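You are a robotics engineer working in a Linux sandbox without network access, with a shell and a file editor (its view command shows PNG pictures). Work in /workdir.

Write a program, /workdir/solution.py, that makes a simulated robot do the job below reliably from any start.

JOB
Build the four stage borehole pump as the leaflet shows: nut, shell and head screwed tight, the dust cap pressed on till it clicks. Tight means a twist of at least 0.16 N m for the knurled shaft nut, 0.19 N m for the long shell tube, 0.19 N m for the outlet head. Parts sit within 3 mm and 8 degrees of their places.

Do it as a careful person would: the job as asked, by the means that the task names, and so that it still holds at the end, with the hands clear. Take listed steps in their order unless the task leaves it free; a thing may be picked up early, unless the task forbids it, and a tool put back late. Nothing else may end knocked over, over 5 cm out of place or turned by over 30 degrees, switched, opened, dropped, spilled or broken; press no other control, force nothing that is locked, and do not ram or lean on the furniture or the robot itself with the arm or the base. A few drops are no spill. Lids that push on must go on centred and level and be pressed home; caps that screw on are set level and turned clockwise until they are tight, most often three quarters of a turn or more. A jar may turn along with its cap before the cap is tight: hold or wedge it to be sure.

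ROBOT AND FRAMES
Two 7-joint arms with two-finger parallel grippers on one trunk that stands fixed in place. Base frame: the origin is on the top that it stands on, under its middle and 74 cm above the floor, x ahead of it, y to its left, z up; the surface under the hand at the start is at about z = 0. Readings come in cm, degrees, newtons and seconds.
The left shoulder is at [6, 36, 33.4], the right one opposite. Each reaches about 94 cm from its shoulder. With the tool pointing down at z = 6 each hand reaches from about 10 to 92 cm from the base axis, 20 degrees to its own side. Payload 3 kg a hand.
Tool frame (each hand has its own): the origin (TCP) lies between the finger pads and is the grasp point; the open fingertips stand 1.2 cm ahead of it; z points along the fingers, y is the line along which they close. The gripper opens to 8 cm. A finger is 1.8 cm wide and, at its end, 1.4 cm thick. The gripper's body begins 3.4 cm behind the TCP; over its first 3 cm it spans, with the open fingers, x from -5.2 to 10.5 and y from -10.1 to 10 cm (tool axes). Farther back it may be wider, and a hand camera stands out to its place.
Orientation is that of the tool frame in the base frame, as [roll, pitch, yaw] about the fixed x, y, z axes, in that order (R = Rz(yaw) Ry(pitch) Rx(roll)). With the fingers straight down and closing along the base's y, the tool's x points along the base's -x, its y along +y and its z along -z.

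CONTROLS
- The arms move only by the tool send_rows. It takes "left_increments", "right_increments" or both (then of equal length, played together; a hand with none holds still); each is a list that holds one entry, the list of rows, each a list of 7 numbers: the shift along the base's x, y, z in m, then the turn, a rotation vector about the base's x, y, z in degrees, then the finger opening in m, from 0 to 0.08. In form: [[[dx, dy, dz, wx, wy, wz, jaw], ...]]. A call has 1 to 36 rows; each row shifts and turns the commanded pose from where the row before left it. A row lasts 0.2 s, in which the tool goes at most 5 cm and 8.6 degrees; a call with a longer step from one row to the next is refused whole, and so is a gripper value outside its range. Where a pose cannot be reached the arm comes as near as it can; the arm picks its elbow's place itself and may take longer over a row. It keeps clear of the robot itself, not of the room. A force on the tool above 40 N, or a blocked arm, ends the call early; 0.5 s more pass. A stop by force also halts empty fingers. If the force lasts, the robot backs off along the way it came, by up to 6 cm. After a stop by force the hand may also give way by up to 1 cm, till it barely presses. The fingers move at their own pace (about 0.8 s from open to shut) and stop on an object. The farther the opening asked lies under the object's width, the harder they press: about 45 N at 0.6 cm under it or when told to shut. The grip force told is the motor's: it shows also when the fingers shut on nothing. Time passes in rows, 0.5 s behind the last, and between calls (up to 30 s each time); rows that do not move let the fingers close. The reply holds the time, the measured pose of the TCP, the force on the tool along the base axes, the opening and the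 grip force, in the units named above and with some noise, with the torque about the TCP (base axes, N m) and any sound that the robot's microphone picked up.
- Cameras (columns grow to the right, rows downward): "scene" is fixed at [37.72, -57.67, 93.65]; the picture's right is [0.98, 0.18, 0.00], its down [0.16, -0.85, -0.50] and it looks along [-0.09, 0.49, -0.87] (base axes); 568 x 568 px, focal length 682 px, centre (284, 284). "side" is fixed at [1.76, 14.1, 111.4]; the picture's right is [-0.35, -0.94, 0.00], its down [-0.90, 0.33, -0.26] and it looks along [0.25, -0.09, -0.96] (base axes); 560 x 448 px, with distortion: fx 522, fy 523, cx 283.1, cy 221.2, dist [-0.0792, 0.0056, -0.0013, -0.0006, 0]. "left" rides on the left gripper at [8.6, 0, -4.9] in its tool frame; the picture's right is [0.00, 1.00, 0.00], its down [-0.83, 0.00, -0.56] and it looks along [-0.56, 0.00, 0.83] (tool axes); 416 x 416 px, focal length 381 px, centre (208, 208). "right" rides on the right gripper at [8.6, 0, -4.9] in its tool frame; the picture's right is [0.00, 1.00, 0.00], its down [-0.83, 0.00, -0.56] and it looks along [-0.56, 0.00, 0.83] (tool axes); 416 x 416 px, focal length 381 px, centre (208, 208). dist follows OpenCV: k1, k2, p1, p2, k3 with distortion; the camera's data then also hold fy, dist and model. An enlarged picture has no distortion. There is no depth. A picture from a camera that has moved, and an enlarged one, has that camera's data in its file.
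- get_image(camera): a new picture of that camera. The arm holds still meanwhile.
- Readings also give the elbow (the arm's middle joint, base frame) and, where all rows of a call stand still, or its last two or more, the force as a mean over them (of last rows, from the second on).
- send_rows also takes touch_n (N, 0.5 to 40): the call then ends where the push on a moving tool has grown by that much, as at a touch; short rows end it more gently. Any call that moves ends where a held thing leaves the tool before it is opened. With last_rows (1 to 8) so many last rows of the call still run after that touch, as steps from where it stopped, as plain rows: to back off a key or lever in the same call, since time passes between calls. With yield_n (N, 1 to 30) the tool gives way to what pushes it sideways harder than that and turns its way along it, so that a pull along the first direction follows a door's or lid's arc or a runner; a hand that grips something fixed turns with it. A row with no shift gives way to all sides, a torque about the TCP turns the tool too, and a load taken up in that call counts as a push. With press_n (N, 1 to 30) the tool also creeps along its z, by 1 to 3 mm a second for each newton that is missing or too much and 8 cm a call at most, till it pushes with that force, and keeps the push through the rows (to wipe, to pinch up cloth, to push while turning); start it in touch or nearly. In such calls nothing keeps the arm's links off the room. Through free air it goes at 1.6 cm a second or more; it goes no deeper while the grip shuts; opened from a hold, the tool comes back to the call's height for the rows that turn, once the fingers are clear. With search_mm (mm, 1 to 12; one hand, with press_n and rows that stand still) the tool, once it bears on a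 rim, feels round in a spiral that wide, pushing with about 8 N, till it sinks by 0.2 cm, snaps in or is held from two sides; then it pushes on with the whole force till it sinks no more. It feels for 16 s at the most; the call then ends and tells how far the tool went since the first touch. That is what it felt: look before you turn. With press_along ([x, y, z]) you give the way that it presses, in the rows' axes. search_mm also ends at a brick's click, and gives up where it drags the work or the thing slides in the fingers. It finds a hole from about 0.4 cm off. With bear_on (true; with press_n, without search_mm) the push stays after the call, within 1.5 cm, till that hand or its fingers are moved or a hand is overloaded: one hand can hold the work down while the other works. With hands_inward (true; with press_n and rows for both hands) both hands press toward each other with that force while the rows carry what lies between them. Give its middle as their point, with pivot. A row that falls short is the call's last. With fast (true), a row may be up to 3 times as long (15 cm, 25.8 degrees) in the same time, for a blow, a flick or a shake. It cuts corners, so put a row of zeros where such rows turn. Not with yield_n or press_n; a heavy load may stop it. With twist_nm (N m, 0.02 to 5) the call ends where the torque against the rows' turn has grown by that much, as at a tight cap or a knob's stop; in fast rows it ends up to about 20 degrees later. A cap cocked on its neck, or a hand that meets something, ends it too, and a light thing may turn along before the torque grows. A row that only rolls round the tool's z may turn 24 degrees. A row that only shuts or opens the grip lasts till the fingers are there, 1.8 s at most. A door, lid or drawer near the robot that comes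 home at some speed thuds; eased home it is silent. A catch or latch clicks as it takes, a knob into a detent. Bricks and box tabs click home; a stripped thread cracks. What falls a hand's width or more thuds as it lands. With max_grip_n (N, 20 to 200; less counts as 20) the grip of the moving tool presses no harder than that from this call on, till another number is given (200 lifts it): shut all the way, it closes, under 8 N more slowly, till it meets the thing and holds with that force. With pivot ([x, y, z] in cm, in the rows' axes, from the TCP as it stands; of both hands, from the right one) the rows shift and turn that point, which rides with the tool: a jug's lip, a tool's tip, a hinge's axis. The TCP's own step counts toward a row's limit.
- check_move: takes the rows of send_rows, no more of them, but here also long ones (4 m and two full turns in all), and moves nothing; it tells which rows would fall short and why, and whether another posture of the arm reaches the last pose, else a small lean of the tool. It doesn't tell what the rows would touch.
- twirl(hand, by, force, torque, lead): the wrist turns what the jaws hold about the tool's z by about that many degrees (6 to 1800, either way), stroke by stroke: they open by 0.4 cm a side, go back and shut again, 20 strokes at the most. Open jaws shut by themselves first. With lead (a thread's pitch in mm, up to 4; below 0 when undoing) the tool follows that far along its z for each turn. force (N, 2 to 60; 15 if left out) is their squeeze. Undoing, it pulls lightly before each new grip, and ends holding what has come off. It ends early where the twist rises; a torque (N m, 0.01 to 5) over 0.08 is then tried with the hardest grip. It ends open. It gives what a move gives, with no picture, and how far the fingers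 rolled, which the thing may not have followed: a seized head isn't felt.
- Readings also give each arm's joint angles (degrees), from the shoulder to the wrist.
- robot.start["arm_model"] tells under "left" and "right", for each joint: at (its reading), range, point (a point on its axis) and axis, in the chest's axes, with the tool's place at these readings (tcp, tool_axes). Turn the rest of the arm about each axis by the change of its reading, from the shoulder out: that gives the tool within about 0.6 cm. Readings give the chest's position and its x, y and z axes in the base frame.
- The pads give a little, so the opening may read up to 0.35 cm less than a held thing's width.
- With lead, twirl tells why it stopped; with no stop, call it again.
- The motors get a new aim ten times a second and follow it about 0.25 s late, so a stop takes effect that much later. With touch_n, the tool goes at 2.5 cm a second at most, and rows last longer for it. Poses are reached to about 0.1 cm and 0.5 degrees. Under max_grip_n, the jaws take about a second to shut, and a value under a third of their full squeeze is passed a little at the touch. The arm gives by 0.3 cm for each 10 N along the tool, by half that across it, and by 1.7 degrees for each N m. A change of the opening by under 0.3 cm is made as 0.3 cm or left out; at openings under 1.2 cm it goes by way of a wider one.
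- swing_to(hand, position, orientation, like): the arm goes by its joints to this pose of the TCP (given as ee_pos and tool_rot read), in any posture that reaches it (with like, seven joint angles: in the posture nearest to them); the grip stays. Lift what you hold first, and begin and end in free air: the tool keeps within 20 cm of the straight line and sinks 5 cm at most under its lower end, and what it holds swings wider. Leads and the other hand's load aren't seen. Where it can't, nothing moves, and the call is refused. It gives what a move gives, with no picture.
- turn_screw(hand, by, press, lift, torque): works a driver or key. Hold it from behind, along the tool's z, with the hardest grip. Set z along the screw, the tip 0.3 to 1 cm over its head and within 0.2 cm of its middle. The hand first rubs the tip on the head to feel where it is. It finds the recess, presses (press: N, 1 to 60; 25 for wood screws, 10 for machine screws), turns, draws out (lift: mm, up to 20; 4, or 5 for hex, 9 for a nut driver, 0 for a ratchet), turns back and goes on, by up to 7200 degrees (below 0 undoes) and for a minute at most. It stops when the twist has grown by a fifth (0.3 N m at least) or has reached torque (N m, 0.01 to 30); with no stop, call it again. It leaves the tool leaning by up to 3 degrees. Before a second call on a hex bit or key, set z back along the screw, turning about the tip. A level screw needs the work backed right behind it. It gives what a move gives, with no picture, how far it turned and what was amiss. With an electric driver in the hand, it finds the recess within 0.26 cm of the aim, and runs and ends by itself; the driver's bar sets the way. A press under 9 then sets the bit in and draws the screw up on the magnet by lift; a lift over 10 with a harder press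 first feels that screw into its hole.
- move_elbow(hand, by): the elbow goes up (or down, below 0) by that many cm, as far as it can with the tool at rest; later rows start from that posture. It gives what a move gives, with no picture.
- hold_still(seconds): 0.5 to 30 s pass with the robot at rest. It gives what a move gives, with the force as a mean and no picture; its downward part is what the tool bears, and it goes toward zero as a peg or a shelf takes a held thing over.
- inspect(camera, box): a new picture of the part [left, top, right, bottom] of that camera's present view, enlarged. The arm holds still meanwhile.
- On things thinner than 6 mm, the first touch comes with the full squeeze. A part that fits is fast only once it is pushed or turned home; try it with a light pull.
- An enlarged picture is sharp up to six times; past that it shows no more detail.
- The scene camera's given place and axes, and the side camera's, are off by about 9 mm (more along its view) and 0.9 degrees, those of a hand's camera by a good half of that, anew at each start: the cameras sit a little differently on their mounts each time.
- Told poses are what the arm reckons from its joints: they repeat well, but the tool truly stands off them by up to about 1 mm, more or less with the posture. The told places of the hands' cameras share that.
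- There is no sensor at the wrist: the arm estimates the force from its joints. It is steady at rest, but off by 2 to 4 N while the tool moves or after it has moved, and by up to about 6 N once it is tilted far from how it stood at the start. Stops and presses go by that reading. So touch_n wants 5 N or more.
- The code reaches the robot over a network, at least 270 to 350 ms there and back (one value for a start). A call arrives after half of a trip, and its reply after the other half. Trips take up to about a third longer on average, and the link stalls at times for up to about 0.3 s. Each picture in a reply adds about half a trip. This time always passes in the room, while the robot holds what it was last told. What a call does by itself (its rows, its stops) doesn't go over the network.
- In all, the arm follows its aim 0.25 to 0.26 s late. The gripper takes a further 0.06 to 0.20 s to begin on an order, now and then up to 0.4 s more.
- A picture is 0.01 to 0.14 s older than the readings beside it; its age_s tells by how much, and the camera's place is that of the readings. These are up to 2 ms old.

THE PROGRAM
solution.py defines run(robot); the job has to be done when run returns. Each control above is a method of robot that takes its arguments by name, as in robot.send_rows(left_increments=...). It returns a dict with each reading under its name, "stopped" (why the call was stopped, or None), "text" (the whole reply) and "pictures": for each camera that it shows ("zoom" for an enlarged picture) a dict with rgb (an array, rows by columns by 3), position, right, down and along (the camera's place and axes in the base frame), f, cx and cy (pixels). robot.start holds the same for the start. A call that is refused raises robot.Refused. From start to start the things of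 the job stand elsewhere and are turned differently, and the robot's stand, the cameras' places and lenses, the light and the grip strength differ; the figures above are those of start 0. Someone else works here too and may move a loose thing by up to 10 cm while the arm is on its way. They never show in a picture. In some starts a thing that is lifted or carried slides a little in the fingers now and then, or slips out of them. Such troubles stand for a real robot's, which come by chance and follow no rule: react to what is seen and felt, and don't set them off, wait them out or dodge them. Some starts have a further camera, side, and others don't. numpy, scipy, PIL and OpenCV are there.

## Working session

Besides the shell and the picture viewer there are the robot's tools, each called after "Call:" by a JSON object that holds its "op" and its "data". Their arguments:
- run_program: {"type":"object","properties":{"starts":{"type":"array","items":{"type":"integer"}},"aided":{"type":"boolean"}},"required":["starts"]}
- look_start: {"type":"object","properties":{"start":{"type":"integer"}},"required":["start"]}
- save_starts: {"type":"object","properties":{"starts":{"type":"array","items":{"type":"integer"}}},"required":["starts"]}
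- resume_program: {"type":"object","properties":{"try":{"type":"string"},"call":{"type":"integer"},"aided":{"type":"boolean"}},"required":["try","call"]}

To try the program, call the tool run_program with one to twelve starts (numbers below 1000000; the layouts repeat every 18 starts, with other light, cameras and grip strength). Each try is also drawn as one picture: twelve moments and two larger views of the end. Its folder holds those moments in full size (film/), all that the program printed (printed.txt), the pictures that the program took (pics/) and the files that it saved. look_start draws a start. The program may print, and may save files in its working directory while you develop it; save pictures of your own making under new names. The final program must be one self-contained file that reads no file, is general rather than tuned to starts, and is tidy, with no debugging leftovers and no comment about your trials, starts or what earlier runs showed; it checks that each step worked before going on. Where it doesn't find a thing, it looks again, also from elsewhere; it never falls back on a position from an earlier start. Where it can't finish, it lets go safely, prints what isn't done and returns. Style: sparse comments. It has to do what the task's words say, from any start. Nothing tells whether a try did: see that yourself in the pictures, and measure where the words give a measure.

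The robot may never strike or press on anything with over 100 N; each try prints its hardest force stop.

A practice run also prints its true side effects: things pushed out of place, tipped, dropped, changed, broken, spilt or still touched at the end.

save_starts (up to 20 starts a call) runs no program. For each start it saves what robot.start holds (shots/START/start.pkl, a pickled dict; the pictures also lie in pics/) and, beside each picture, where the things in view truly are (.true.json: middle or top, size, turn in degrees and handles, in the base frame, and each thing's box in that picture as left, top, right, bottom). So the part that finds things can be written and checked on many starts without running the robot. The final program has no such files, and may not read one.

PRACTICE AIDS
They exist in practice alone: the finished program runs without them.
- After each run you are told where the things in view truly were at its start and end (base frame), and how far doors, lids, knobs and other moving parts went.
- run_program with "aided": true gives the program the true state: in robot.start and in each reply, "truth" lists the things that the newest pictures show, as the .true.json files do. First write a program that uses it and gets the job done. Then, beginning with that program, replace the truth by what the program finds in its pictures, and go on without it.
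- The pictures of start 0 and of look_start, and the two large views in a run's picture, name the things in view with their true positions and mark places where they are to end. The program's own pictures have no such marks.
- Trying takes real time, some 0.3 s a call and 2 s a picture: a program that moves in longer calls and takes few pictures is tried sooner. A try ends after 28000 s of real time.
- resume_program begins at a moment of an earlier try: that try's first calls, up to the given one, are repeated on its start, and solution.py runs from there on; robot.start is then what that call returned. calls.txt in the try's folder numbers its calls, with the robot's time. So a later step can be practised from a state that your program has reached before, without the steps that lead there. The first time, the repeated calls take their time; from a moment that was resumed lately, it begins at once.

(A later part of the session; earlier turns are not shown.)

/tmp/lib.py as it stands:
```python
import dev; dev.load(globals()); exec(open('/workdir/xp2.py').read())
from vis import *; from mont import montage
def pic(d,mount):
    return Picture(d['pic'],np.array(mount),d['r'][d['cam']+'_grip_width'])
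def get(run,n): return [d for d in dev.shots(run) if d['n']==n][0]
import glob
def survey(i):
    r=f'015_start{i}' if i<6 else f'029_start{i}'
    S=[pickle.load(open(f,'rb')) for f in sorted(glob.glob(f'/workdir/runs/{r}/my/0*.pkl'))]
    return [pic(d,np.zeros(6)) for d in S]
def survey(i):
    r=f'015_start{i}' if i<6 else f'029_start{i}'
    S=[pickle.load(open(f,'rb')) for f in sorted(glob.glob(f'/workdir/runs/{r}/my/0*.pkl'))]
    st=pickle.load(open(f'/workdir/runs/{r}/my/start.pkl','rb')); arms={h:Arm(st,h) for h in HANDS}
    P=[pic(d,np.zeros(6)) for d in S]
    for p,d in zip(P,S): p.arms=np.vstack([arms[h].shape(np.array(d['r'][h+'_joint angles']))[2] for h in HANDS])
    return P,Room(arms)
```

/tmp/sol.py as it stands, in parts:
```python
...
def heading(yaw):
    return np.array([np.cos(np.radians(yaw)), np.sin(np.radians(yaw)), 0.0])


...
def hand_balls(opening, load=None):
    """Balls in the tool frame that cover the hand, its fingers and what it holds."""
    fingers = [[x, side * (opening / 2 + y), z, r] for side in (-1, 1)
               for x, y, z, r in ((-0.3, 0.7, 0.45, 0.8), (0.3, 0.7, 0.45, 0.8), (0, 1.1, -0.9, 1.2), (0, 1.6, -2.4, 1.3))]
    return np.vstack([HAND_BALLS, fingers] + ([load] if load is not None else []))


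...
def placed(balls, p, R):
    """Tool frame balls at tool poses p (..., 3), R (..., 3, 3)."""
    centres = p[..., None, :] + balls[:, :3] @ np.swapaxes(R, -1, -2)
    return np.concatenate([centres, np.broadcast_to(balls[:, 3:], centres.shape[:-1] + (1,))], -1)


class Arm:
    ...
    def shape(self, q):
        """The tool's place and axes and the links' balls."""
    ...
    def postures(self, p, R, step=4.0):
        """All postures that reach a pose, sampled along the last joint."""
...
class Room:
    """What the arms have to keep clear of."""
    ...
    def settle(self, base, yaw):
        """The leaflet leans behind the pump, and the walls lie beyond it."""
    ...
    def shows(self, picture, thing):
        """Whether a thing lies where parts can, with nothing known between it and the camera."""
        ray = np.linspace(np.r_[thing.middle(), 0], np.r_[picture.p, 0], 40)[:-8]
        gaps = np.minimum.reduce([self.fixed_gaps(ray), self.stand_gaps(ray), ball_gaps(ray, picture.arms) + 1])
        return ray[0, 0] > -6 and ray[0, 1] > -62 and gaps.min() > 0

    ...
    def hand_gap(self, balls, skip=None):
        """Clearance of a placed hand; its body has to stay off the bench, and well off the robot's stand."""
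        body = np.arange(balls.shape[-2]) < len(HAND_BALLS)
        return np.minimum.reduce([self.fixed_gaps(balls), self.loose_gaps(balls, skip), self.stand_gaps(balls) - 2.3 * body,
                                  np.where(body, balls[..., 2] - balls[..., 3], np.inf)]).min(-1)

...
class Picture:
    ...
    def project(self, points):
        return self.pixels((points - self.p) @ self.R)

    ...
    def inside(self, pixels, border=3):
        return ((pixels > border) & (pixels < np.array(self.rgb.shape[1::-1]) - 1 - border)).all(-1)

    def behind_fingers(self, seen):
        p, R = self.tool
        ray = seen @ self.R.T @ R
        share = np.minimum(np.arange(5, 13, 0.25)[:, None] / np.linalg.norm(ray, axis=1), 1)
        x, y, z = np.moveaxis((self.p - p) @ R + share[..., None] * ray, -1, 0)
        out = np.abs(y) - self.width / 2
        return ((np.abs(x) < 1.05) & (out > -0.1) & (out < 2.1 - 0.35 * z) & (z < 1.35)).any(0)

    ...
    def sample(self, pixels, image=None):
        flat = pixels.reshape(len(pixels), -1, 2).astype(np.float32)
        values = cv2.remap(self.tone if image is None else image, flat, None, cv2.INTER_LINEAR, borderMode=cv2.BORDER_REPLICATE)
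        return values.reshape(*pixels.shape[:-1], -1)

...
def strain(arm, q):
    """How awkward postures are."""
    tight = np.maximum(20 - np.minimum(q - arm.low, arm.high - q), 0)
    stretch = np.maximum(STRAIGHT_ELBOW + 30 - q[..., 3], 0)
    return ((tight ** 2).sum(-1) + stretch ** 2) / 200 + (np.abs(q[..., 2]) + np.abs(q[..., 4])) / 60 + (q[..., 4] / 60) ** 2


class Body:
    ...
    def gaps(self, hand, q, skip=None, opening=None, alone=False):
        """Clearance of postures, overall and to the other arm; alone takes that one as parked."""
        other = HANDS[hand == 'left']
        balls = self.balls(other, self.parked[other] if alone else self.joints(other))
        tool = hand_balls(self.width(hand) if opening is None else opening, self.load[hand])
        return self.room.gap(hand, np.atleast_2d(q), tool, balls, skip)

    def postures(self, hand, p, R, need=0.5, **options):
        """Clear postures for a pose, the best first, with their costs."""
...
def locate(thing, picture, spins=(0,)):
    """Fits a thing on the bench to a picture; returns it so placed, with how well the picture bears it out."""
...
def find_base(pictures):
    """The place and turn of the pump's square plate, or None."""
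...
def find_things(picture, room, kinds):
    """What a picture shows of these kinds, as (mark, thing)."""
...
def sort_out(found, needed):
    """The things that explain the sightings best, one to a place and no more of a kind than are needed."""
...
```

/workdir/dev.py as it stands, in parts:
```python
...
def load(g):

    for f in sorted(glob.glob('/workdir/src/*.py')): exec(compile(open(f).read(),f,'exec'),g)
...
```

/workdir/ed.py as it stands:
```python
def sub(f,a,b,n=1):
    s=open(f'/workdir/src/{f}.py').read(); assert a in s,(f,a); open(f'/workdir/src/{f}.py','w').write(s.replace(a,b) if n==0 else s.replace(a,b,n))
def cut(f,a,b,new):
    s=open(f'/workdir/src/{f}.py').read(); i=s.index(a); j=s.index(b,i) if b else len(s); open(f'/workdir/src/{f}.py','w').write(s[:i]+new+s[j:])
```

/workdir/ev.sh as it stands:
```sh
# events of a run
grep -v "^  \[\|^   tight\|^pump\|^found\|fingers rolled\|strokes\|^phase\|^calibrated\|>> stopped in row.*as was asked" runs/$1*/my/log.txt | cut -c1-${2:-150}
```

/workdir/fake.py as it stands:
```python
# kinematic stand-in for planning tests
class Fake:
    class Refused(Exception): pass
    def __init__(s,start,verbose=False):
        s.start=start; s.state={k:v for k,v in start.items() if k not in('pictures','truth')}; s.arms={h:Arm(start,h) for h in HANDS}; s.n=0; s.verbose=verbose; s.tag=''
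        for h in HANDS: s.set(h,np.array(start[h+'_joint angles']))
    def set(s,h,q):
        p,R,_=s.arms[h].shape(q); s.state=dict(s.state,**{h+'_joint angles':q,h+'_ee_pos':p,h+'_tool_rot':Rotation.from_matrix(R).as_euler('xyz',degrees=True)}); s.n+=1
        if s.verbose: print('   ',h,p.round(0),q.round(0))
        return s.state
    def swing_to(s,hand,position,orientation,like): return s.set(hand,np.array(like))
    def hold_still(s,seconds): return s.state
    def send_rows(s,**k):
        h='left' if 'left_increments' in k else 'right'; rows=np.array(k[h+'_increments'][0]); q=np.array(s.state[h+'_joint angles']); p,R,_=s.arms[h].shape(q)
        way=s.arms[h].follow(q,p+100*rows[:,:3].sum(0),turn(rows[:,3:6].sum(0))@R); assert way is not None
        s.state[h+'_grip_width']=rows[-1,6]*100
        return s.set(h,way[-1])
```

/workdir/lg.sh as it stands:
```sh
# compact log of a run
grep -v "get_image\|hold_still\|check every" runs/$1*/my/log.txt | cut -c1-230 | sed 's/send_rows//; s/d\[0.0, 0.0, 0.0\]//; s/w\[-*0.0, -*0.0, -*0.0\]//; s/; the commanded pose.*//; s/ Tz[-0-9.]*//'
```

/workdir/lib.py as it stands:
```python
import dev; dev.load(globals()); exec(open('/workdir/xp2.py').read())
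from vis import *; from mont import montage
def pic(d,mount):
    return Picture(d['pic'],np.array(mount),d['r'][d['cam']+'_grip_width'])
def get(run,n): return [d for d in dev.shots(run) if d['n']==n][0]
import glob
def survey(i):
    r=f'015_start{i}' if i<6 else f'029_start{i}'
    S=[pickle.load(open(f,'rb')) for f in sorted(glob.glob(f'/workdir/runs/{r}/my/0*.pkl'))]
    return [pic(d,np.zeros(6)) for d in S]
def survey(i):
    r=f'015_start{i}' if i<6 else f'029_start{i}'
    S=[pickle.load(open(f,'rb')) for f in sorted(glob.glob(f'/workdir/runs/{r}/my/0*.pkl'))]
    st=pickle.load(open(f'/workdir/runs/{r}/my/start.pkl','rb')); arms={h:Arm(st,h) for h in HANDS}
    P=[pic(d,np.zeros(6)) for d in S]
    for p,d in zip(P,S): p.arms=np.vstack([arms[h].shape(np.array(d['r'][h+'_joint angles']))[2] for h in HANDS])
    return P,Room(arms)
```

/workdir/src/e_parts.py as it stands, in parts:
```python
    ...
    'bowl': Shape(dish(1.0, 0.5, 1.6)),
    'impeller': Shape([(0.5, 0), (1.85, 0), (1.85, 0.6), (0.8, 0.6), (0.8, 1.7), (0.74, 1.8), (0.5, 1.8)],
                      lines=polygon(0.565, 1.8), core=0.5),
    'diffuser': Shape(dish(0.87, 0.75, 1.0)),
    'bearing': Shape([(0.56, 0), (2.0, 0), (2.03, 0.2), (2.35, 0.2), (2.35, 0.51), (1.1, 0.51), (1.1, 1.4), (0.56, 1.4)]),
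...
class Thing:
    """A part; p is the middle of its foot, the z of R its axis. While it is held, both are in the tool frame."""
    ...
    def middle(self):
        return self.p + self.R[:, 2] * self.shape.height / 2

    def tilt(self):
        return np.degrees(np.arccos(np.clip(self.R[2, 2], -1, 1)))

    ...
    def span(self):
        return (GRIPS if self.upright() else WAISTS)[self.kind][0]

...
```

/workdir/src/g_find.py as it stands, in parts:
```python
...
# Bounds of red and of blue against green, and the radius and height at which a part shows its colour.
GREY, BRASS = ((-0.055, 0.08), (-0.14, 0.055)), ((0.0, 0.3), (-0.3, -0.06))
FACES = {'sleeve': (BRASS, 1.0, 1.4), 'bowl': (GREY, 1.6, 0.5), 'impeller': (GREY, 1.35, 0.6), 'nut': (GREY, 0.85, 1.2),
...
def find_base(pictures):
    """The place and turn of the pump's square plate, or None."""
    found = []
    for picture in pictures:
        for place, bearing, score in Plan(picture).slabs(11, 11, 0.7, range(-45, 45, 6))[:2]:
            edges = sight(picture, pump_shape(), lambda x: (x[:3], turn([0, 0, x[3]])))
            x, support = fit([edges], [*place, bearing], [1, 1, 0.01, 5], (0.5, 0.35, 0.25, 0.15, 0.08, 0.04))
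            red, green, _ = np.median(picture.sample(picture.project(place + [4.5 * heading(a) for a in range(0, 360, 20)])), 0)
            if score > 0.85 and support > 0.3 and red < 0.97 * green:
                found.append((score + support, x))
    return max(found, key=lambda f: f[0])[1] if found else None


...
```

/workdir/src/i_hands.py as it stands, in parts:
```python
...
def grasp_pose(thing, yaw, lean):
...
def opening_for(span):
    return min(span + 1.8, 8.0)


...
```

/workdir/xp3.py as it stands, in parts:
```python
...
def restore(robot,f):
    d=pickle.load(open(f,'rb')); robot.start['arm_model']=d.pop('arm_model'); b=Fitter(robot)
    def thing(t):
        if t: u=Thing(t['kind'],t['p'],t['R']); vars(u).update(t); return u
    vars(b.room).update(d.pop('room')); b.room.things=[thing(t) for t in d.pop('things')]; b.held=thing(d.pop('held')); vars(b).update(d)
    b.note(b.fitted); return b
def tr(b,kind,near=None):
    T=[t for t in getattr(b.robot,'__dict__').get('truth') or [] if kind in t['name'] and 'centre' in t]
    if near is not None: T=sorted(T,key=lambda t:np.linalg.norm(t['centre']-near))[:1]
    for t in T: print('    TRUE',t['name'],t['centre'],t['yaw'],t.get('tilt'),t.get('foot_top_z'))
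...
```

```bash
cd /workdir && cat > /tmp/col.py <<'EOF'
exec(open('/tmp/lib.py').read())
import json,re
BY={0:4,1:-6,2:-1,3:-6,4:-1,5:14,6:-6,7:14,8:4,9:4,10:4,11:-6,12:9,13:-6,14:-6,15:4,16:14,17:-1}
KW={'sleeve':'sleeve','bowl':'bowl','impeller':'impeller','diffuser':'diffuser','bearing':'bearing','nut':'nut','tube':'tube','head':'head','valve':'valve','cap':'cap'}
def truth(layout):
    T=[]
    for f in [f for i in range(layout,140,18) for f in glob.glob(f'shots/{i}/pics/*.true.json')]:
        d=json.load(open(f))
        for t in (d if isinstance(d,list) else d.get('things',d)):
            k=[k for k in KW if k in t['name']]
            if k and 'centre' in t and not any(np.linalg.norm(np.subtract(t['centre'],u['centre']))<1.5 for _,u in T): T.append((k[0],t))
    return T
def runs():
    seen={}
    for r in sorted(glob.glob('runs/0*_start*')):
        n=int(r.split('start')[1])
        if int(r[5:8])>=15 and os.path.exists(r+'/my/0004.pkl') and os.path.exists(r+'/my/0021.pkl') or int(r[5:8])>=38: seen[n]=r
    return seen
def first_pics(r,count=8):
    S=[pickle.load(open(f,'rb')) for f in sorted(glob.glob(r+'/my/0*.pkl'))[:count]]
    st=pickle.load(open(r+'/my/start.pkl','rb')); arms={h:Arm(st,h) for h in HANDS}
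    P=[pic(d,np.zeros(6)) for d in S]
    for p,d in zip(P,S):
        p.hand=d['cam']; p.arms=np.vstack([arms[h].shape(np.array(d['r'][h+'_joint angles']))[2][:21 if h==p.hand else 99] for h in HANDS])
    return [p for p in P if p.f<400],Room(arms)
import os
EOF
cat > /tmp/t.py <<'EOF'
exec(open('/tmp/col.py').read())
np.set_printoptions(precision=3,suppress=True,linewidth=150)
out={}; W=[]
R=runs(); print(sorted(R))
for n,r in R.items():
    P,room=first_pics(r); by=BY[n%18]; room.settle(np.array([38.5,by,0]),0); T=truth(n%18)
    white={}
    for h in HANDS:
        V=[]
        for p in P:
            if p.hand!=h: continue
            pts=np.array([[53+s*np.cos(LEAFLET_SLOPE),by+y,s*np.sin(LEAFLET_SLOPE)] for s in np.arange(2,26,1.) for y in np.arange(-17,17,1.)])
            px=p.project(pts); ok=p.inside(px)&(px[:,1]<330)
            if ok.sum()>20: v=p.sample(px[ok]); V.append(v[v[:,1]>np.median(v[:,1])])
        v=np.vstack(V); white[h]=np.median(v/v[:,1:2],0); W.append([len(v),np.median(v.max(1)),*white[h][::2]])
    for p in P:
        for k,t in T:
            if t.get('tilt',0) not in(0,180): continue
            th=Thing(k,np.r_[t['centre'][:2],0])
            if not p.inside(p.project(th.middle()),25) or not room.shows(p,th) or p.behind_fingers(((th.middle()-p.p)@p.R)[None])[0]: continue
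            th,s=locate(th,p)
            if s<0.4: continue
            _,radius,z=FACES[k]
            face=np.median(p.sample(p.project(th.p+[radius*heading(a)+z*UP for a in range(0,360,15)])),0); bench=np.median(p.tone[::4,::4],(0,1))
            f2=face/white[p.hand]
            out.setdefault(k,[]).append([*((face[::2]-face[1])/(face[1]+bench[1])),*((f2[::2]-f2[1])/(f2[1]+bench[1])),face[1]/bench[1]])
W=np.array(W); print(W.min(0),W.max(0),W.std(0))
for k,v in out.items():
    v=np.array(v); print(k,len(v),FACES[k][0],'\n   lo',np.percentile(v,1,0),'\n   hi',np.percentile(v,99,0))
EOF
time python3 - < /tmp/t.py
```

```text
[0, 1, 2, 3, 4, 5, 6, 7, 8, 9, 10, 11, 12, 13, 18, 22, 27, 36, 38, 39, 43, 44, 45, 47, 50, 51, 52, 53, 61, 62, 63]
[ 17.    151.633   0.958   0.904] [243.    272.334   1.093   1.046] [50.375 21.649  0.022  0.023]
impeller 210 ((-0.055, 0.08), (-0.14, 0.055)) 
   lo [-0.02  -0.105 -0.029 -0.068  1.287] 
   hi [0.059 0.003 0.025 0.023 1.934]
bowl 229 ((-0.055, 0.08), (-0.14, 0.055)) 
   lo [-0.017 -0.024 -0.016  0.003  0.261] 
   hi [0.027 0.031 0.006 0.041 1.142]
diffuser 239 ((-1, -0.045), (0.05, 1)) 
   lo [-0.222  0.08  -0.222  0.111  0.665] 
   hi [-0.075  0.305 -0.087  0.325  1.517]
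valve 54 ((-1, -0.07), (-1, -0.03)) 
   lo [-0.317 -0.26  -0.324 -0.238  0.878] 
   hi [-0.09  -0.078 -0.101 -0.063  1.721]
nut 37 ((-0.055, 0.08), (-0.14, 0.055)) 
   lo [-0.015 -0.093 -0.02  -0.06   0.544] 
   hi [0.07  0.014 0.041 0.029 2.246]
sleeve 58 ((0.0, 0.3), (-0.3, -0.06)) 
   lo [ 0.032 -0.119  0.028 -0.099  0.491] 
   hi [ 0.12  -0.043  0.09  -0.032  0.93 ]
bearing 55 ((0.0, 0.3), (-0.3, -0.06)) 
   lo [ 0.024 -0.222  0.013 -0.196  0.635] 
   hi [ 0.178 -0.116  0.158 -0.108  1.775]
real	0m38.130s
user	0m36.704s
sys	0m0.262s
```

```bash
cd /workdir && grep -h "^found\|^calibrated" runs/03[89]*/my/log.txt | cut -c1-130 | awk '/^calibrated/{printf "%s %.2f | ", $2, $NF; next} {print}'; cat > /tmp/e.py <<'EOF'
from ed import *
cut('g_find',"            red, green, _ = np.median","                found.append((score + support","            if score > 0.75 and support > 0.36:\n")
sub('g_find',"GREY, BRASS = ((-0.055, 0.08), (-0.14, 0.055)), ((0.0, 0.3), (-0.3, -0.06))","GREY, BRASS = ((-0.055, 0.09), (-0.15, 0.06)), ((-0.01, 0.3), (-0.3, -0.06))")
EOF
python3 - < /tmp/e.py; cat > /tmp/t.py <<'EOF'
exec(open('/tmp/col.py').read())
np.set_printoptions(precision=3,suppress=True,linewidth=150)
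out={}
for n,r in runs().items():
    if n<14: continue
    P,room=first_pics(r); b=find_base(P); room.settle(b[:3],b[3])
    T=sort_out([f for p in P for f in find_things(p,room,NEEDED)],NEEDED)
    print(n,b.round(1),len(T),Counter(NEEDED)-Counter(t.kind for t in T))
    for p in P:
        for th in T:
            if th.kind not in('cap','head','tube'): continue
            if not p.inside(p.project(th.middle()),25) or not room.shows(p,th) or p.behind_fingers(((th.middle()-p.p)@p.R)[None])[0] or th.tilt()>5: continue
            th,s=locate(th,p)
            if s<0.4: continue
            _,radius,z=FACES[th.kind]
            face=np.median(p.sample(p.project(th.p+[radius*heading(a)+z*UP for a in range(0,360,15)])),0); bench=np.median(p.tone[::4,::4],(0,1))
            out.setdefault(th.kind,[]).append([*((face[::2]-face[1])/(face[1]+bench[1])),face[1]/bench[1]])
for k,v in out.items():
    v=np.array(v); print(k,len(v),FACES[k][0],'\n   lo',v.min(0),'\n   hi',v.max(0))
EOF
time python3 - < /tmp/t.py
```

```text
left 0.62 | right 0.55 | found 19 Counter()
left 0.55 | left 0.66 | right 0.63 | found 19 Counter()
left 0.57 | right 0.59 | found 19 Counter()
left 0.59 | right 0.63 | found 19 Counter()
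left 0.58 | right 0.57 | found 19 Counter()
left 0.62 | right 0.62 | found 19 Counter()
left 0.60 | right 0.64 | found 19 Counter()
left 0.63 | right 0.58 | found 19 Counter()
left 0.61 | right 0.59 | found 19 Counter()
left 0.61 | right 0.62 | found 19 Counter()
left 0.63 | right 0.53 | found 19 Counter()
18 [38.5  4.7 -0.  -0.4] 19 Counter()
22 [38.6 -1.5 -0.   1.3] 19 Counter()
27 [38.8  3.8 -0.   0.7] 19 Counter()
36 [39.3  4.2  0.  -0.3] 19 Counter()
43 [38.  11.9  0.  -1.9] 19 Counter()
44 [38.4  5.6 -0.   0.5] 19 Counter()
45 [38.9  4.4 -0.   0.5] 19 Counter()
47 [38.7 -6.7 -0.   0.1] 19 Counter()
50 [38.2 -5.1 -0.  -0.4] 19 Counter()
38 [38.7 -0.8  0.  -0.5] 19 Counter()
39 [38.8 -6.   0.  -0.2] 19 Counter()
51 [37.7  4.2  0.   0.1] 19 Counter()
52 [38.8 14.2 -0.  -0.1] 19 Counter()
53 [37.9 -1.5  0.   0. ] 19 Counter()
61 [38.6 13.9  0.  -1. ] 19 Counter()
62 [38.8  3.1 -0.   0.6] 19 Counter()
63 [38.4  4.   0.   0.5] 18 Counter({'tube': 1})
head 34 ((-0.01, 0.3), (-0.3, -0.06)) 
   lo [ 0.024 -0.215  0.913] 
   hi [ 0.203 -0.077  1.832]
cap 37 ((0.12, 2), (-0.07, 0.1)) 
   lo [ 0.283 -0.044  0.363] 
   hi [0.842 0.007 1.251]
real	6m26.302s
user	6m34.886s
sys	0m12.006s
```

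```bash
cd /workdir && sh ev.sh 039_start63 170 | sed 's/np.float[0-9]*//g' | tail -22 | grep -v "in hand"; echo; sh ev.sh 039_start52 170 | sed 's/np.float[0-9]*//g' | tail -32| grep -v "in hand\|poses"; echo; sh lg.sh 039_start51 | tail -32 | cut -c1-200; grep -l leant runs/039*/my/log.txt;  grep -h "check " runs/039*/my/log.txt | grep -v "every row" | cut -c1-200
```

```text
## state 384 diffuser t=746.7 real=585 cpu=97
== aside
== nut [40.1 14.2 -0. ] 0 2.58 right 140 32 [100.  43. -37. 106.  -8.  48. -66.]
located nut [40.24 14.29  0.61] [0.11 0.12 0.01] 0.81
set down nut [ 38. -20.   0.] tilt 0 miss 0.0
== aside
== valve [50.1 -5.6 -0. ] 0 0.35 right 340 0 [ 35.  17.  -1. 130.   0.  32.  54.]
located valve [49.99 -5.55  2.11] [-0.12  0.05  0.01] 0.62
set down valve [ 42. -32.   0.] tilt 0 miss 0.0
== aside
== bearing [39.3 -6.7 -0. ] 0 0.25 right 50 0 [ 40.  10.   1. 148.  -0.  22.  -8.]
located bearing [39.23 -6.74  0.74] [-0.06 -0.02  0.04] 0.62
set down bearing [ 38. -44.   0.] tilt 0 miss 0.0
Stopped: no way to take the diffuser.
Not fitted: diffuser, bearing, nut, tube, head, valve, cap.
## end 454 real=682 cpu=116

studied impeller [13.05 -5.    1.9 ] tilt 102 to 0 low 0.15 0.18 [False, False]
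    TRUE stage impeller [10.2, 0.8, 0.9] 116.0 0 [0.0, 1.8]
strays impeller [((0.97), [10.2, 0.7, 0.9], 0), ((0.79), [10.4, 0.7, 0.9], 180), ((0.17), [30.7, -10.3, 1.2], 131)]
studied impeller [10.24  0.73  0.91] tilt 0 to 132 low -0.01 0.62 [True, True]
    TRUE stage impeller [10.2, 0.8, 0.9] 116.0 0 [0.0, 1.8]
== drag impeller [ 6.1 -5.1  0. ] right [  57. -119.    7.]
studied impeller [14.1  -2.19  1.36] tilt 125 to 73 low 0.01 0.05 [False, False]
    TRUE stage impeller [10.2, 0.5, 0.9] 116.0 0 [0.0, 1.8]
strays impeller [((1.04), [10.2, 0.3, 0.9], 0), ((0.8), [10.0, 0.4, 1.2], 131), ((0.19), [7.0, 27.9, 1.2], 131), ((0.16), [31.2, -
studied impeller [10.11  0.33  0.93] tilt 0 to 167 low 0.02 0.6 [True, True]
    TRUE stage impeller [10.2, 0.5, 0.9] 116.0 0 [0.0, 1.8]
studied impeller [10.12  0.34  0.94] tilt 1 to 152 low 0.02 0.61 [True, True]
    TRUE stage impeller [10.2, 0.5, 0.9] 116.0 0 [0.0, 1.8]
== drag impeller [ 6.1 -5.1  0. ] left [  57. -119.    7.]
studied impeller [10.11  0.38  0.9 ] tilt 1 to 169 low -0.02 0.66 [True, True]
    TRUE stage impeller [10.1, 0.4, 0.9] 115.0 0 [0.0, 1.8]
== drag impeller [ 6.1 -5.1  0. ] right [  57. -119.    7.]
studied impeller [9.98 0.03 0.92] tilt 0 to -176 low 0.01 0.59 [True, True]
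    TRUE stage impeller [10.1, 0.2, 0.9] 115.0 0 [0.0, 1.8]
studied impeller [10.04  0.03  0.98] tilt 1 to 157 low 0.06 0.61 [True, True]
    TRUE stage impeller [10.1, 0.2, 0.9] 115.0 0 [0.0, 1.8]
Stopped: no way to take the impeller.
Not fitted: impeller, diffuser, bearing, nut, tube, head, valve, cap.
## end 530 real=871 cpu=197

  REFUSED swing_to it found no way there; nothing moved {'position': [58.0, -36.0, 15.0], 'orientation': [180.0, -0.0, -110.0], 'like': [0.0, 11.9, 0.0, 133.5, 0.0, 34.6, -70.0]} [78.6, -14.3, -55.7, 
  [698] 1692.4  r n3 d[-3.96, 6.79, -0.02] w[-0.0, 0.0, -0.1] j0.0  -> [28.51, -26.33, 13.78] [179.7, 11.7, 179.8] F[2.1, 0.1, -3.4] w5.33 27.1
  REFUSED swing_to it found no way there; nothing moved {'position': [37.3, -11.9, 22.0], 'orientation': [179.9, -68.2, 140.1], 'like': [3.7, 9.4, 10.7, 135.1, 47.9, 89.7, 29.1]} [80.3, -11.1, -36.7, 
  [699] 1694.9  r n3 d[-3.96, 6.9, -0.03] w[0.1, -0.0, 0.0] j0.0  -> [24.56, -19.46, 13.72] [179.8, 11.7, 179.9] F[-0.1, 0.2, -2.4] w5.33 27.2
  REFUSED swing_to it found no way there; nothing moved {'position': [39.4, -22.5, 15.0], 'orientation': [-180.0, 0.0, -158.0], 'like': [28.4, -10.8, -7.0, 163.4, -2.9, 27.4, 2.0]} [87.8, -5.5, -26.3,
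  [700] 1697.5  r n3 d[-3.95, 6.81, -0.03] w[-0.1, -0.0, 0.0] j0.0  -> [20.64, -12.6, 13.78] [179.8, 11.7, 179.9] F[2.0, 0.9, -2.7] w5.33 26.6
  REFUSED swing_to it found no way there; nothing moved {'position': [39.4, -22.5, 15.0], 'orientation': [180.0, 0.0, -88.0], 'like': [22.0, -10.8, 0.0, 163.4, 0.0, 27.4, -70.0]} [93.1, 1.7, -19.3, 15
  [701] 1700.0  r n3 d[-3.92, 6.91, 0.06] w[0.1, 0.0, -0.1] j0.0  -> [16.61, -5.65, 13.77] [179.8, 11.7, 179.9] F[2.4, 0.2, -3.8] w5.33 26.8
  REFUSED swing_to it found no way there; nothing moved {'position': [39.4, -22.5, 15.0], 'orientation': [180.0, 0.0, 132.0], 'like': [22.0, -10.8, 0.0, 163.4, 0.0, 27.4, 70.0]} [95.4, 9.6, -12.8, 141
  [702] 1703.8  r n3 d[4.04, -6.94, -0.01] w[-0.1, -0.0, 0.1] j0.0  -> [20.77, -12.58, 13.8] [179.7, 11.7, 179.8] F[-0.5, 0.3, -4.0] w5.33 26.4
  [703] 1705.9  r n5 d[13.55, -4.79, 3.44] w[6.6, -9.9, -8.2] j0.0  -> [34.29, -17.48, 17.21] [171.8, 21.0, 169.7] F[-1.2, 0.7, -4.9] w5.33 27.1
  REFUSED swing_to it found no way there; nothing moved {'position': [40.5, -19.2, 25.0], 'orientation': [179.9, -68.2, 140.1], 'like': [-1.6, 8.7, 5.7, 130.2, 40.4, 98.7, 28.1]} [76.2, -5.6, -21.8, 1
Stopped: no clear way for the right arm.
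   tight [ 0.   -0.    0.    0.01  0.19 -0.  ] 0.7 loose [ 0.   -0.    0.    0.02  0.21 -0.  ] 0.7
in hand tube [ 0.   -0.    0.    0.01  0.19 -0.  ] 0.7
  REFUSED swing_to it found no way there; nothing moved {'position': [37.3, -11.9, 22.0], 'orientation': [179.9, -68.0, 140.1], 'like': [3.7, 9.3, 10.6, 135.2, 47.8, 89.6, 29.1]} [76.2, -5.6, -21.8, 1
  REFUSED swing_to it found no way there; nothing moved {'position': [40.5, -19.2, 25.0], 'orientation': [179.9, -68.0, 140.1], 'like': [-1.5, 8.6, 5.7, 130.2, 40.3, 98.6, 28.1]} [76.2, -5.6, -21.8, 1
  [706] 1713.3  r n3 d[4.08, -7.03, -0.0] w[0.2, -0.0, 0.3] j0.0  -> [38.36, -24.47, 17.25] [171.8, 21.0, 169.7] F[0.6, 0.8, -4.5] w5.33 27.0
  REFUSED swing_to it found no way there; nothing moved {'position': [58.0, -36.0, 15.0], 'orientation': [180.0, 0.0, 180.0], 'like': [7.9, 12.0, -7.7, 133.5, 2.8, 34.6, -2.0]} [72.8, -9.1, -35.3, 156
  [707] 1715.8  r n3 d[-3.95, -6.98, 0.05]  j0.0  -> [34.43, -31.41, 17.31] [171.8, 21.0, 169.7] F[-0.1, -0.1, -3.4] w5.33 27.0
  REFUSED swing_to it found no way there; nothing moved {'position': [38.1, -32.1, 17.0], 'orientation': [179.9, -68.0, 140.1], 'like': [-9.0, 16.4, -1.7, 132.6, 27.4, 95.6, 14.3]} [62.0, -23.7, -32.2
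  [708] 1718.2  r n3 d[-3.95, 6.89, 0.02]  j0.0  -> [30.46, -24.49, 17.31] [171.8, 21.0, 169.7] F[0.0, 0.1, -2.6] w5.33 27.2
  REFUSED swing_to it found no way there; nothing moved {'position': [40.5, -19.2, 19.0], 'orientation': [179.9, -68.0, 140.1], 'like': [-1.1, 15.8, 5.9, 130.5, 39.9, 92.3, 24.0]} [62.8, -19.1, -10.5,
  [709] 1721.5  r n3 d[4.06, 6.91, 0.04] w[-0.1, -0.0, 0.1] j0.0  -> [34.4, -17.63, 17.41] [171.8, 21.0, 169.7] F[0.3, -1.0, -2.2] w5.33 27.2
  REFUSED swing_to it found no way there; nothing moved {'position': [54.2, -55.5, 15.0], 'orientation': [180.0, 0.0, 158.0], 'like': [-14.1, 12.0, -7.7, 133.5, 2.8, 34.6, -2.0]} [68.0, -5.5, -14.6, 1
  [710] 1724.8  r n3 d[3.92, -7.03, 0.05] w[0.0, 0.1, -0.1] j0.0  -> [38.39, -24.59, 17.47] [171.8, 21.0, 169.7] F[0.0, -0.3, -2.9] w5.33 26.8
  REFUSED swing_to it found no way there; nothing moved {'position': [58.0, -36.0, 15.0], 'orientation': [-180.0, -0.0, 110.0], 'like': [0.0, 11.9, 0.0, 133.5, 0.0, 34.6, 70.0]} [66.3, -8.5, -30.2, 15
  [711] 1727.2  r n3 d[-3.99, -6.93, 0.1] w[0.0, -0.1, -0.1] j0.0  -> [34.38, -31.55, 17.53] [171.7, 21.0, 169.7] F[-0.8, 0.3, -3.0] w5.33 26.8
  REFUSED swing_to it found no way there; nothing moved {'position': [54.2, -55.5, 15.0], 'orientation': [180.0, 0.0, -132.0], 'like': [-22.0, 11.9, 0.0, 133.5, 0.0, 34.6, -70.0]} [56.0, -22.4, -27.7,
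Stopped: no clear way for the right arm.
Not fitted: tube, head, valve, cap.
## end 711 real=1531 cpu=175
    TRUE check valve [38.4, -6.0, 21.4] -167.0 0 [19.3, 23.5]
    TRUE check valve [38.5, -1.0, 21.4] -52.0 0 [19.3, 23.5]
  [429] check right hand would fall short: row 1, 2 (row 1: the arm would meet the robot's body; short by 0.4 cm and 0.0 degrees; no clear posture reaches the last pose from here; it does with the too
  [437] check left hand would fall short: row 1, 2 (row 1: the arm would meet the robot's body; short by 0.8 cm and 0.0 degrees; no clear posture reaches the last pose from here; it does with the tool
    TRUE check valve [38.5, 4.0, 21.4] 15.0 0 [19.3, 23.5]
```

```bash
cd /workdir; sh lg.sh 039_start51 | awk '/\[68[5-9]\]/,/\[698\]/' | sed "s/it found no way there; nothing moved//" | cut -c1-215; grep REFUSED runs/039_start51/my/log.txt | sed 's/.*like//' | head -8; sh lg.sh 039_start52 | grep -A9 "== drag" | cut -c1-190 | head -24
```

```text
  [685] inspect right tube
located tube [ 38.3  -40.42   2.75] [ 0.3  -0.42 -0.04] 0.71
  [687] 1669.9  r n7 d[1.58, -0.41, -6.4] w[-0.0, -0.1, -0.2] j7.3 {'touch_n': 9} -> [32.92, -40.39, 4.37] [-179.9, 11.9, -179.9] F[1.2, 1.1, 0.9] w7.32 0.0
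  [688] 1671.7  r n4 d[-0.0, 0.0, -1.5]  j7.3 {'touch_n': 9} -> [32.96, -40.39, 2.85] [-179.9, 11.9, -179.9] F[0.8, 2.2, 0.0] w7.32 0.1
  [689] 1672.8  r n1 d[-0.04, -0.01, 0.02] w[0.1, -0.1, -0.2] j7.3  -> [32.96, -40.38, 2.86] [-179.9, 11.9, 179.6] F[0.7, 2.2, 0.1] w7.32 0.1
  [690] 1673.8  r n1 d[-0.04, -0.02, 0.01] w[0.1, -0.1, 0.2] j7.3  -> [32.86, -40.44, 2.85] [-180.0, 12.4, 179.6] F[1.3, 2.1, -0.1] w7.32 0.0
  [691] 1674.9  r n1 d[0.04, 0.03, 0.02] w[0.0, 0.3, 0.2] j7.3  -> [32.84, -40.42, 2.91] [179.7, 11.9, 179.9] F[1.2, 2.1, -0.7] w7.32 0.0
  [692] 1677.0  r n1   j0.0 {'max_grip_n': 200} -> [32.86, -40.42, 2.91] [179.7, 12.0, 179.9] F[1.3, 2.3, -0.6] w5.38 28.4
  [693] 1678.5  r n3 d[0.0, 0.0, 1.5]  j0.0  -> [32.88, -40.43, 4.44] [179.7, 11.9, 179.9] F[0.5, 1.8, -2.7] w5.33 27.3
  [694] 1681.2  r n5 d[-1.55, 0.42, 6.36]  j0.0  -> [31.39, -40.03, 10.81] [179.7, 11.7, 179.8] F[1.2, 2.2, -2.7] w5.33 26.8
   tight [ 0.02  0.01 -0.01  0.01  0.19  0.  ] 0.5 loose [-0.    0.01  0.03  0.15  9.39  0.  ] 0.82
in hand tube [-0.    0.01  0.03  0.15  9.39  0.  ] 0.82
  REFUSED swing_to  {'position': [38.1, -32.1, 17.0], 'orientation': [179.9, -68.2, 140.1], 'like': [-9.0, 16.5, -1.7, 132.6, 27.4, 95.7, 14.3]} [68.4, -11.0, -60.8, 166.8, 121.8, -12.7, -116.4]
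  REFUSED swing_to  {'position': [58.0, -36.0, 15.0], 'orientation': [180.0, 0.0, 180.0], 'like': [7.9, 12.0, -7.7, 133.5, 2.8, 34.6, -2.0]} [68.4, -11.0, -60.8, 166.8, 121.8, -12.7, -116.4]
  [697] 1689.2  r n3 d[1.1, 6.95, 3.05] w[0.1, 0.1, 0.1] j0.0  -> [32.48, -33.17, 13.8] [179.7, 11.7, 179.8] F[0.3, 0.4, -2.9] w5.33 27.0
  REFUSED swing_to  {'position': [58.0, -36.0, 15.0], 'orientation': [180.0, -0.0, -110.0], 'like': [0.0, 11.9, 0.0, 133.5, 0.0, 34.6, -70.0]} [78.6, -14.3, -55.7, 162.6, 130.8, -21.4, -111.6]
  [698] 1692.4  r n3 d[-3.96, 6.79, -0.02] w[-0.0, 0.0, -0.1] j0.0  -> [28.51, -26.33, 13.78] [179.7, 11.7, 179.8] F[2.1, 0.1, -3.4] w5.33 27.1
': [-9.0, 16.5, -1.7, 132.6, 27.4, 95.7, 14.3]} [68.4, -11.0, -60.8, 166.8, 121.8, -12.7, -116.4]
': [7.9, 12.0, -7.7, 133.5, 2.8, 34.6, -2.0]} [68.4, -11.0, -60.8, 166.8, 121.8, -12.7, -116.4]
': [0.0, 11.9, 0.0, 133.5, 0.0, 34.6, -70.0]} [78.6, -14.3, -55.7, 162.6, 130.8, -21.4, -111.6]
': [3.7, 9.4, 10.7, 135.1, 47.9, 89.7, 29.1]} [80.3, -11.1, -36.7, 164.8, 135.7, -20.9, -95.0]
': [28.4, -10.8, -7.0, 163.4, -2.9, 27.4, 2.0]} [87.8, -5.5, -26.3, 160.9, 144.3, -22.0, -85.4]
': [22.0, -10.8, 0.0, 163.4, 0.0, 27.4, -70.0]} [93.1, 1.7, -19.3, 152.4, 153.9, -24.7, -82.3]
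': [22.0, -10.8, 0.0, 163.4, 0.0, 27.4, 70.0]} [95.4, 9.6, -12.8, 141.4, 160.1, -29.0, -79.7]
': [-1.6, 8.7, 5.7, 130.2, 40.4, 98.7, 28.1]} [76.2, -5.6, -21.8, 156.0, 124.4, -20.8, -65.8]
== drag bowl [-1.4  7.9  0. ] left [ -42. -155.   -7.]
  [343] 719.0  l n1   j0.0  -> [41.7, 14.52, 23.18] [179.9, 7.9, 9.9] F[0.6, 2.6, 0.0] w0.0 28.8
  [344] 723.9 swing_to l dq 2  -> [49.62, 14.56, 17.35] [180.0, -20.1, 150.1] F[-0.3, 1.6, 0.4] w0.0 29.3
  [345] 725.3  l n3 d[0.0, -0.0, -8.0]  j0.0  -> [49.68, 14.52, 9.31] [-180.0, -20.1, 150.0] F[0.6, 1.2, 1.4] w0.0 29.4
  [346] 728.6  l n7 d[-1.93, 1.11, -5.61]  j0.0 {'touch_n': 9} -> [47.69, 15.65, 3.75] [-180.0, -20.1, 150.0] F[1.1, 2.2, 0.9] w0.0 29.4
  [347] 731.7  l n11 d[-0.0, -0.0, -2.05]  j0.0 {'touch_n': 6} -> [47.69, 15.65, 1.99] [-180.0, -20.0, 150.0] F[1.0, 2.4, 1.2] w0.0 29.3
      >> stopped in row 11 (left hand): the force on the tool changed by as much as was asked
  [348] 739.2  l n33 d[-1.39, 7.88, 0.0]  j0.0 {'press_n': 7, 'press_along': [0, 0, -1], 'touch_n': 16} -> [46.28, 23.37, 1.96] [-179.9, -19.9, 149.9] F[0.8, -1.9, 7.3] w0.0 29.6
  [349] 741.2  l n6 d[0.0, 0.0, 5.0]  j0.0  -> [46.2, 23.45, 6.72] [180.0, -20.0, 150.0] F[1.0, 1.9, -0.5] w0.0 28.9
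  [350] 743.7 swing_to l dq 5  -> [53.34, 22.91, 19.4] [-179.8, -2.0, 139.8] F[0.2, 1.0, 1.3] w0.0 29.5
--
== drag impeller [8. 0. 0.] left [ -41. -125.    1.]
  [385] 808.0  l n1   j0.0  -> [39.47, 16.5, 23.68] [-179.9, 7.8, 70.3] F[-1.5, 2.1, 0.7] w0.0 28.5
  [386] 810.5  l n5 d[-5.87, -12.75, 2.01] w[0.0, 0.1, 0.1] j0.0  -> [33.53, 3.73, 25.74] [-179.9, 7.7, 70.3] F[0.4, 2.7, 0.7] w0.0 28.8
  [387] 813.7 swing_to l dq 1  -> [16.83, -0.69, 7.74] [-160.1, -44.8, 134.8] F[3.0, 3.1, -0.2] w0.0 28.5
  [388] 817.0  l n7 d[-4.63, 1.48, -3.82]  j0.0 {'touch_n': 9} -> [12.15, 0.8, 3.84] [-160.0, -44.9, 135.1] F[-0.2, 2.9, 0.7] w0.0 28.5
  [389] 819.5  l n11 d[0.0, 0.0, -2.19]  j0.0 {'touch_n': 6} -> [12.2, 0.86, 2.56] [-160.0, -44.9, 135.2] F[0.6, 3.3, 0.8] w0.0 28.6
      >> stopped in row 8 (left hand): the force on the tool changed by as much as was asked
  [390] 822.7  l n33 d[8.0, 0.0, 0.0]  j0.0 {'press_n': 7, 'press_along': [0, 0, -1], 'touch_n': 16} -> [13.69, 0.85, 1.79] [-159.7, -45.4, 134.7] F[0.1, 1.6, 0.7] w0.0 29.0
      >> stopped in row 12 (left hand): the force on the tool changed by as much as was asked
  [391] 824.7  l n6 d[0.0, 0.0, 5.0]  j0.0  -> [13.75, 0.86, 6.74] [-159.8, -45.2, 134.8] F[0.6, 1.8, -1.7] w0.0 28.6
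--
== drag impeller [8. 0. 0.] left [-158.  -35.   46.]
  [399] 842.3  l n1   j0.0  -> [13.64, -1.36, 13.54] [179.9, -2.0, -50.0] F[0.4, 2.0, 1.0] w0.0 28.3
```

```bash
cd /workdir && cat > /tmp/st.py <<'EOF'
exec(open('/tmp/lib.py').read()); exec(open('fake.py').read())
_r=run
exec(open('xp3.py').read().split('def tr(')[0])
def load_state(run,n=None):
    fs=sorted(glob.glob(f'runs/{run}/my/state_*.pk')); f=fs[-1] if n is None else [x for x in fs if int(x[-7:-3])<=n][-1]
    st=pickle.load(open(f'runs/{run}/my/start.pkl','rb')); r=Fake(st)
    k=int(f[-7:-3]); d=[x for x in sorted(glob.glob(f'runs/{run}/my/0*.pkl')) if int(x[-8:-4])<=k][-1]
    d=pickle.load(open(d,'rb'))
    b=restore(r,f)
    for h in HANDS: r.set(h,np.array(d['r'][h+'_joint angles']))
    b.last=r.state; return b
EOF
cat > /tmp/t.py <<'EOF'
exec(open('/tmp/st.py').read())
b=load_state('039_start63'); t=[t for t in b.room.things if t.kind=='diffuser'][0]
print(t.p,b.base,b.room.pump,b.room.leaflet,[(u.kind,u.middle().round(0).tolist()) for u in b.room.things])
def diag(b,t,leans):
    opening=opening_for(t.span()); out=[]
    for lean in leans:
        for yaw in range(0,360,5):
            p,R=grasp_pose(t,yaw,lean); hg=b.room.hand_gap(placed(hand_balls(opening),p,R),t)
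            if hg<-0.3: continue
            for hand in HANDS:
                q=b.arms[hand].postures(p,R,2.0)
                if len(q):
                    g=b.gaps(hand,q,t,opening,True)[0]; out.append((round(float(g.max()),2),round(float(hg),2),lean,yaw,hand,q[g.argmax()].round().tolist(),int((strain(b.arms[hand],q)<strain(b.arms[hand],q[g.argmax()])).sum())))
    for o in sorted(out)[::-1][:8]: print(o)
b.room.things=[t]; diag(b,t,[0,-10,10,20,-20,32,-27,45])
b=load_state('039_start52'); t=[t for t in b.room.things if t.kind=='impeller'][0]; print(t.p); diag(b,t,[0,-10,10,20,-20,32,-27,45,55])
EOF
python3 - < /tmp/t.py
```

```text
[47.51  8.44  0.  ] {'left': array([38.45,  3.98,  0.  ]), 'right': array([38.57,  4.07, -0.  ])} [(np.float64(38.572670802473844), np.float64(4.069723041310862), 2.85, 7), (np.float64(38.572670802473844), np.float64(4.069723041310862), 0.55, 18.2), (np.float64(38.44757821904681), np.float64(3.9761537522593016), np.float64(2.56), np.float64(13.6)), (np.float64(38.44757821904681), np.float64(3.9761537522593016), np.float64(2.56), np.float64(15.0)), (np.float64(38.44757821904681), np.float64(3.9761537522593016), np.float64(1.9500000000000002), np.float64(15.700000000000001))] (np.float64(53.072670802473844), np.float64(-17.930276958689138), np.float64(26.069723041310862)) [('cap', [19.0, 19.0, 1.0]), ('nut', [40.0, 14.0, 1.0]), ('head', [19.0, -5.0, 2.0]), ('bearing', [39.0, -7.0, 1.0]), ('valve', [50.0, -6.0, 2.0]), ('tube', [48.0, 17.0, 3.0]), ('diffuser', [48.0, 8.0, 1.0])]
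(1.3, 1.3, 10, 345, 'left', [-8.0, 39.0, 37.0, 126.0, -37.0, 37.0, 42.0], 25)
(1.28, 1.28, 0, 345, 'left', [156.0, -48.0, -130.0, 129.0, -69.0, 38.0, 64.0], 65)
(1.21, 1.21, 10, 350, 'left', [-43.0, 89.0, 76.0, 122.0, -88.0, 81.0, 68.0], 67)
(0.99, 0.99, 0, 350, 'left', [-22.0, 46.0, 48.0, 129.0, -67.0, 36.0, 68.0], 44)
(0.98, 0.98, 10, 340, 'left', [-14.0, 43.0, 43.0, 125.0, -44.0, 41.0, 42.0], 30)
(0.96, 0.96, 0, 340, 'left', [3.0, 33.0, 25.0, 132.0, -40.0, 21.0, 42.0], 28)
(0.82, 0.82, 20, 340, 'right', [-14.0, 79.0, 66.0, 100.0, -60.0, 62.0, 92.0], 33)
(0.82, 0.82, 20, 340, 'left', [-36.0, 83.0, 73.0, 115.0, -74.0, 83.0, 54.0], 52)
[10.38  0.77  0.  ]
```

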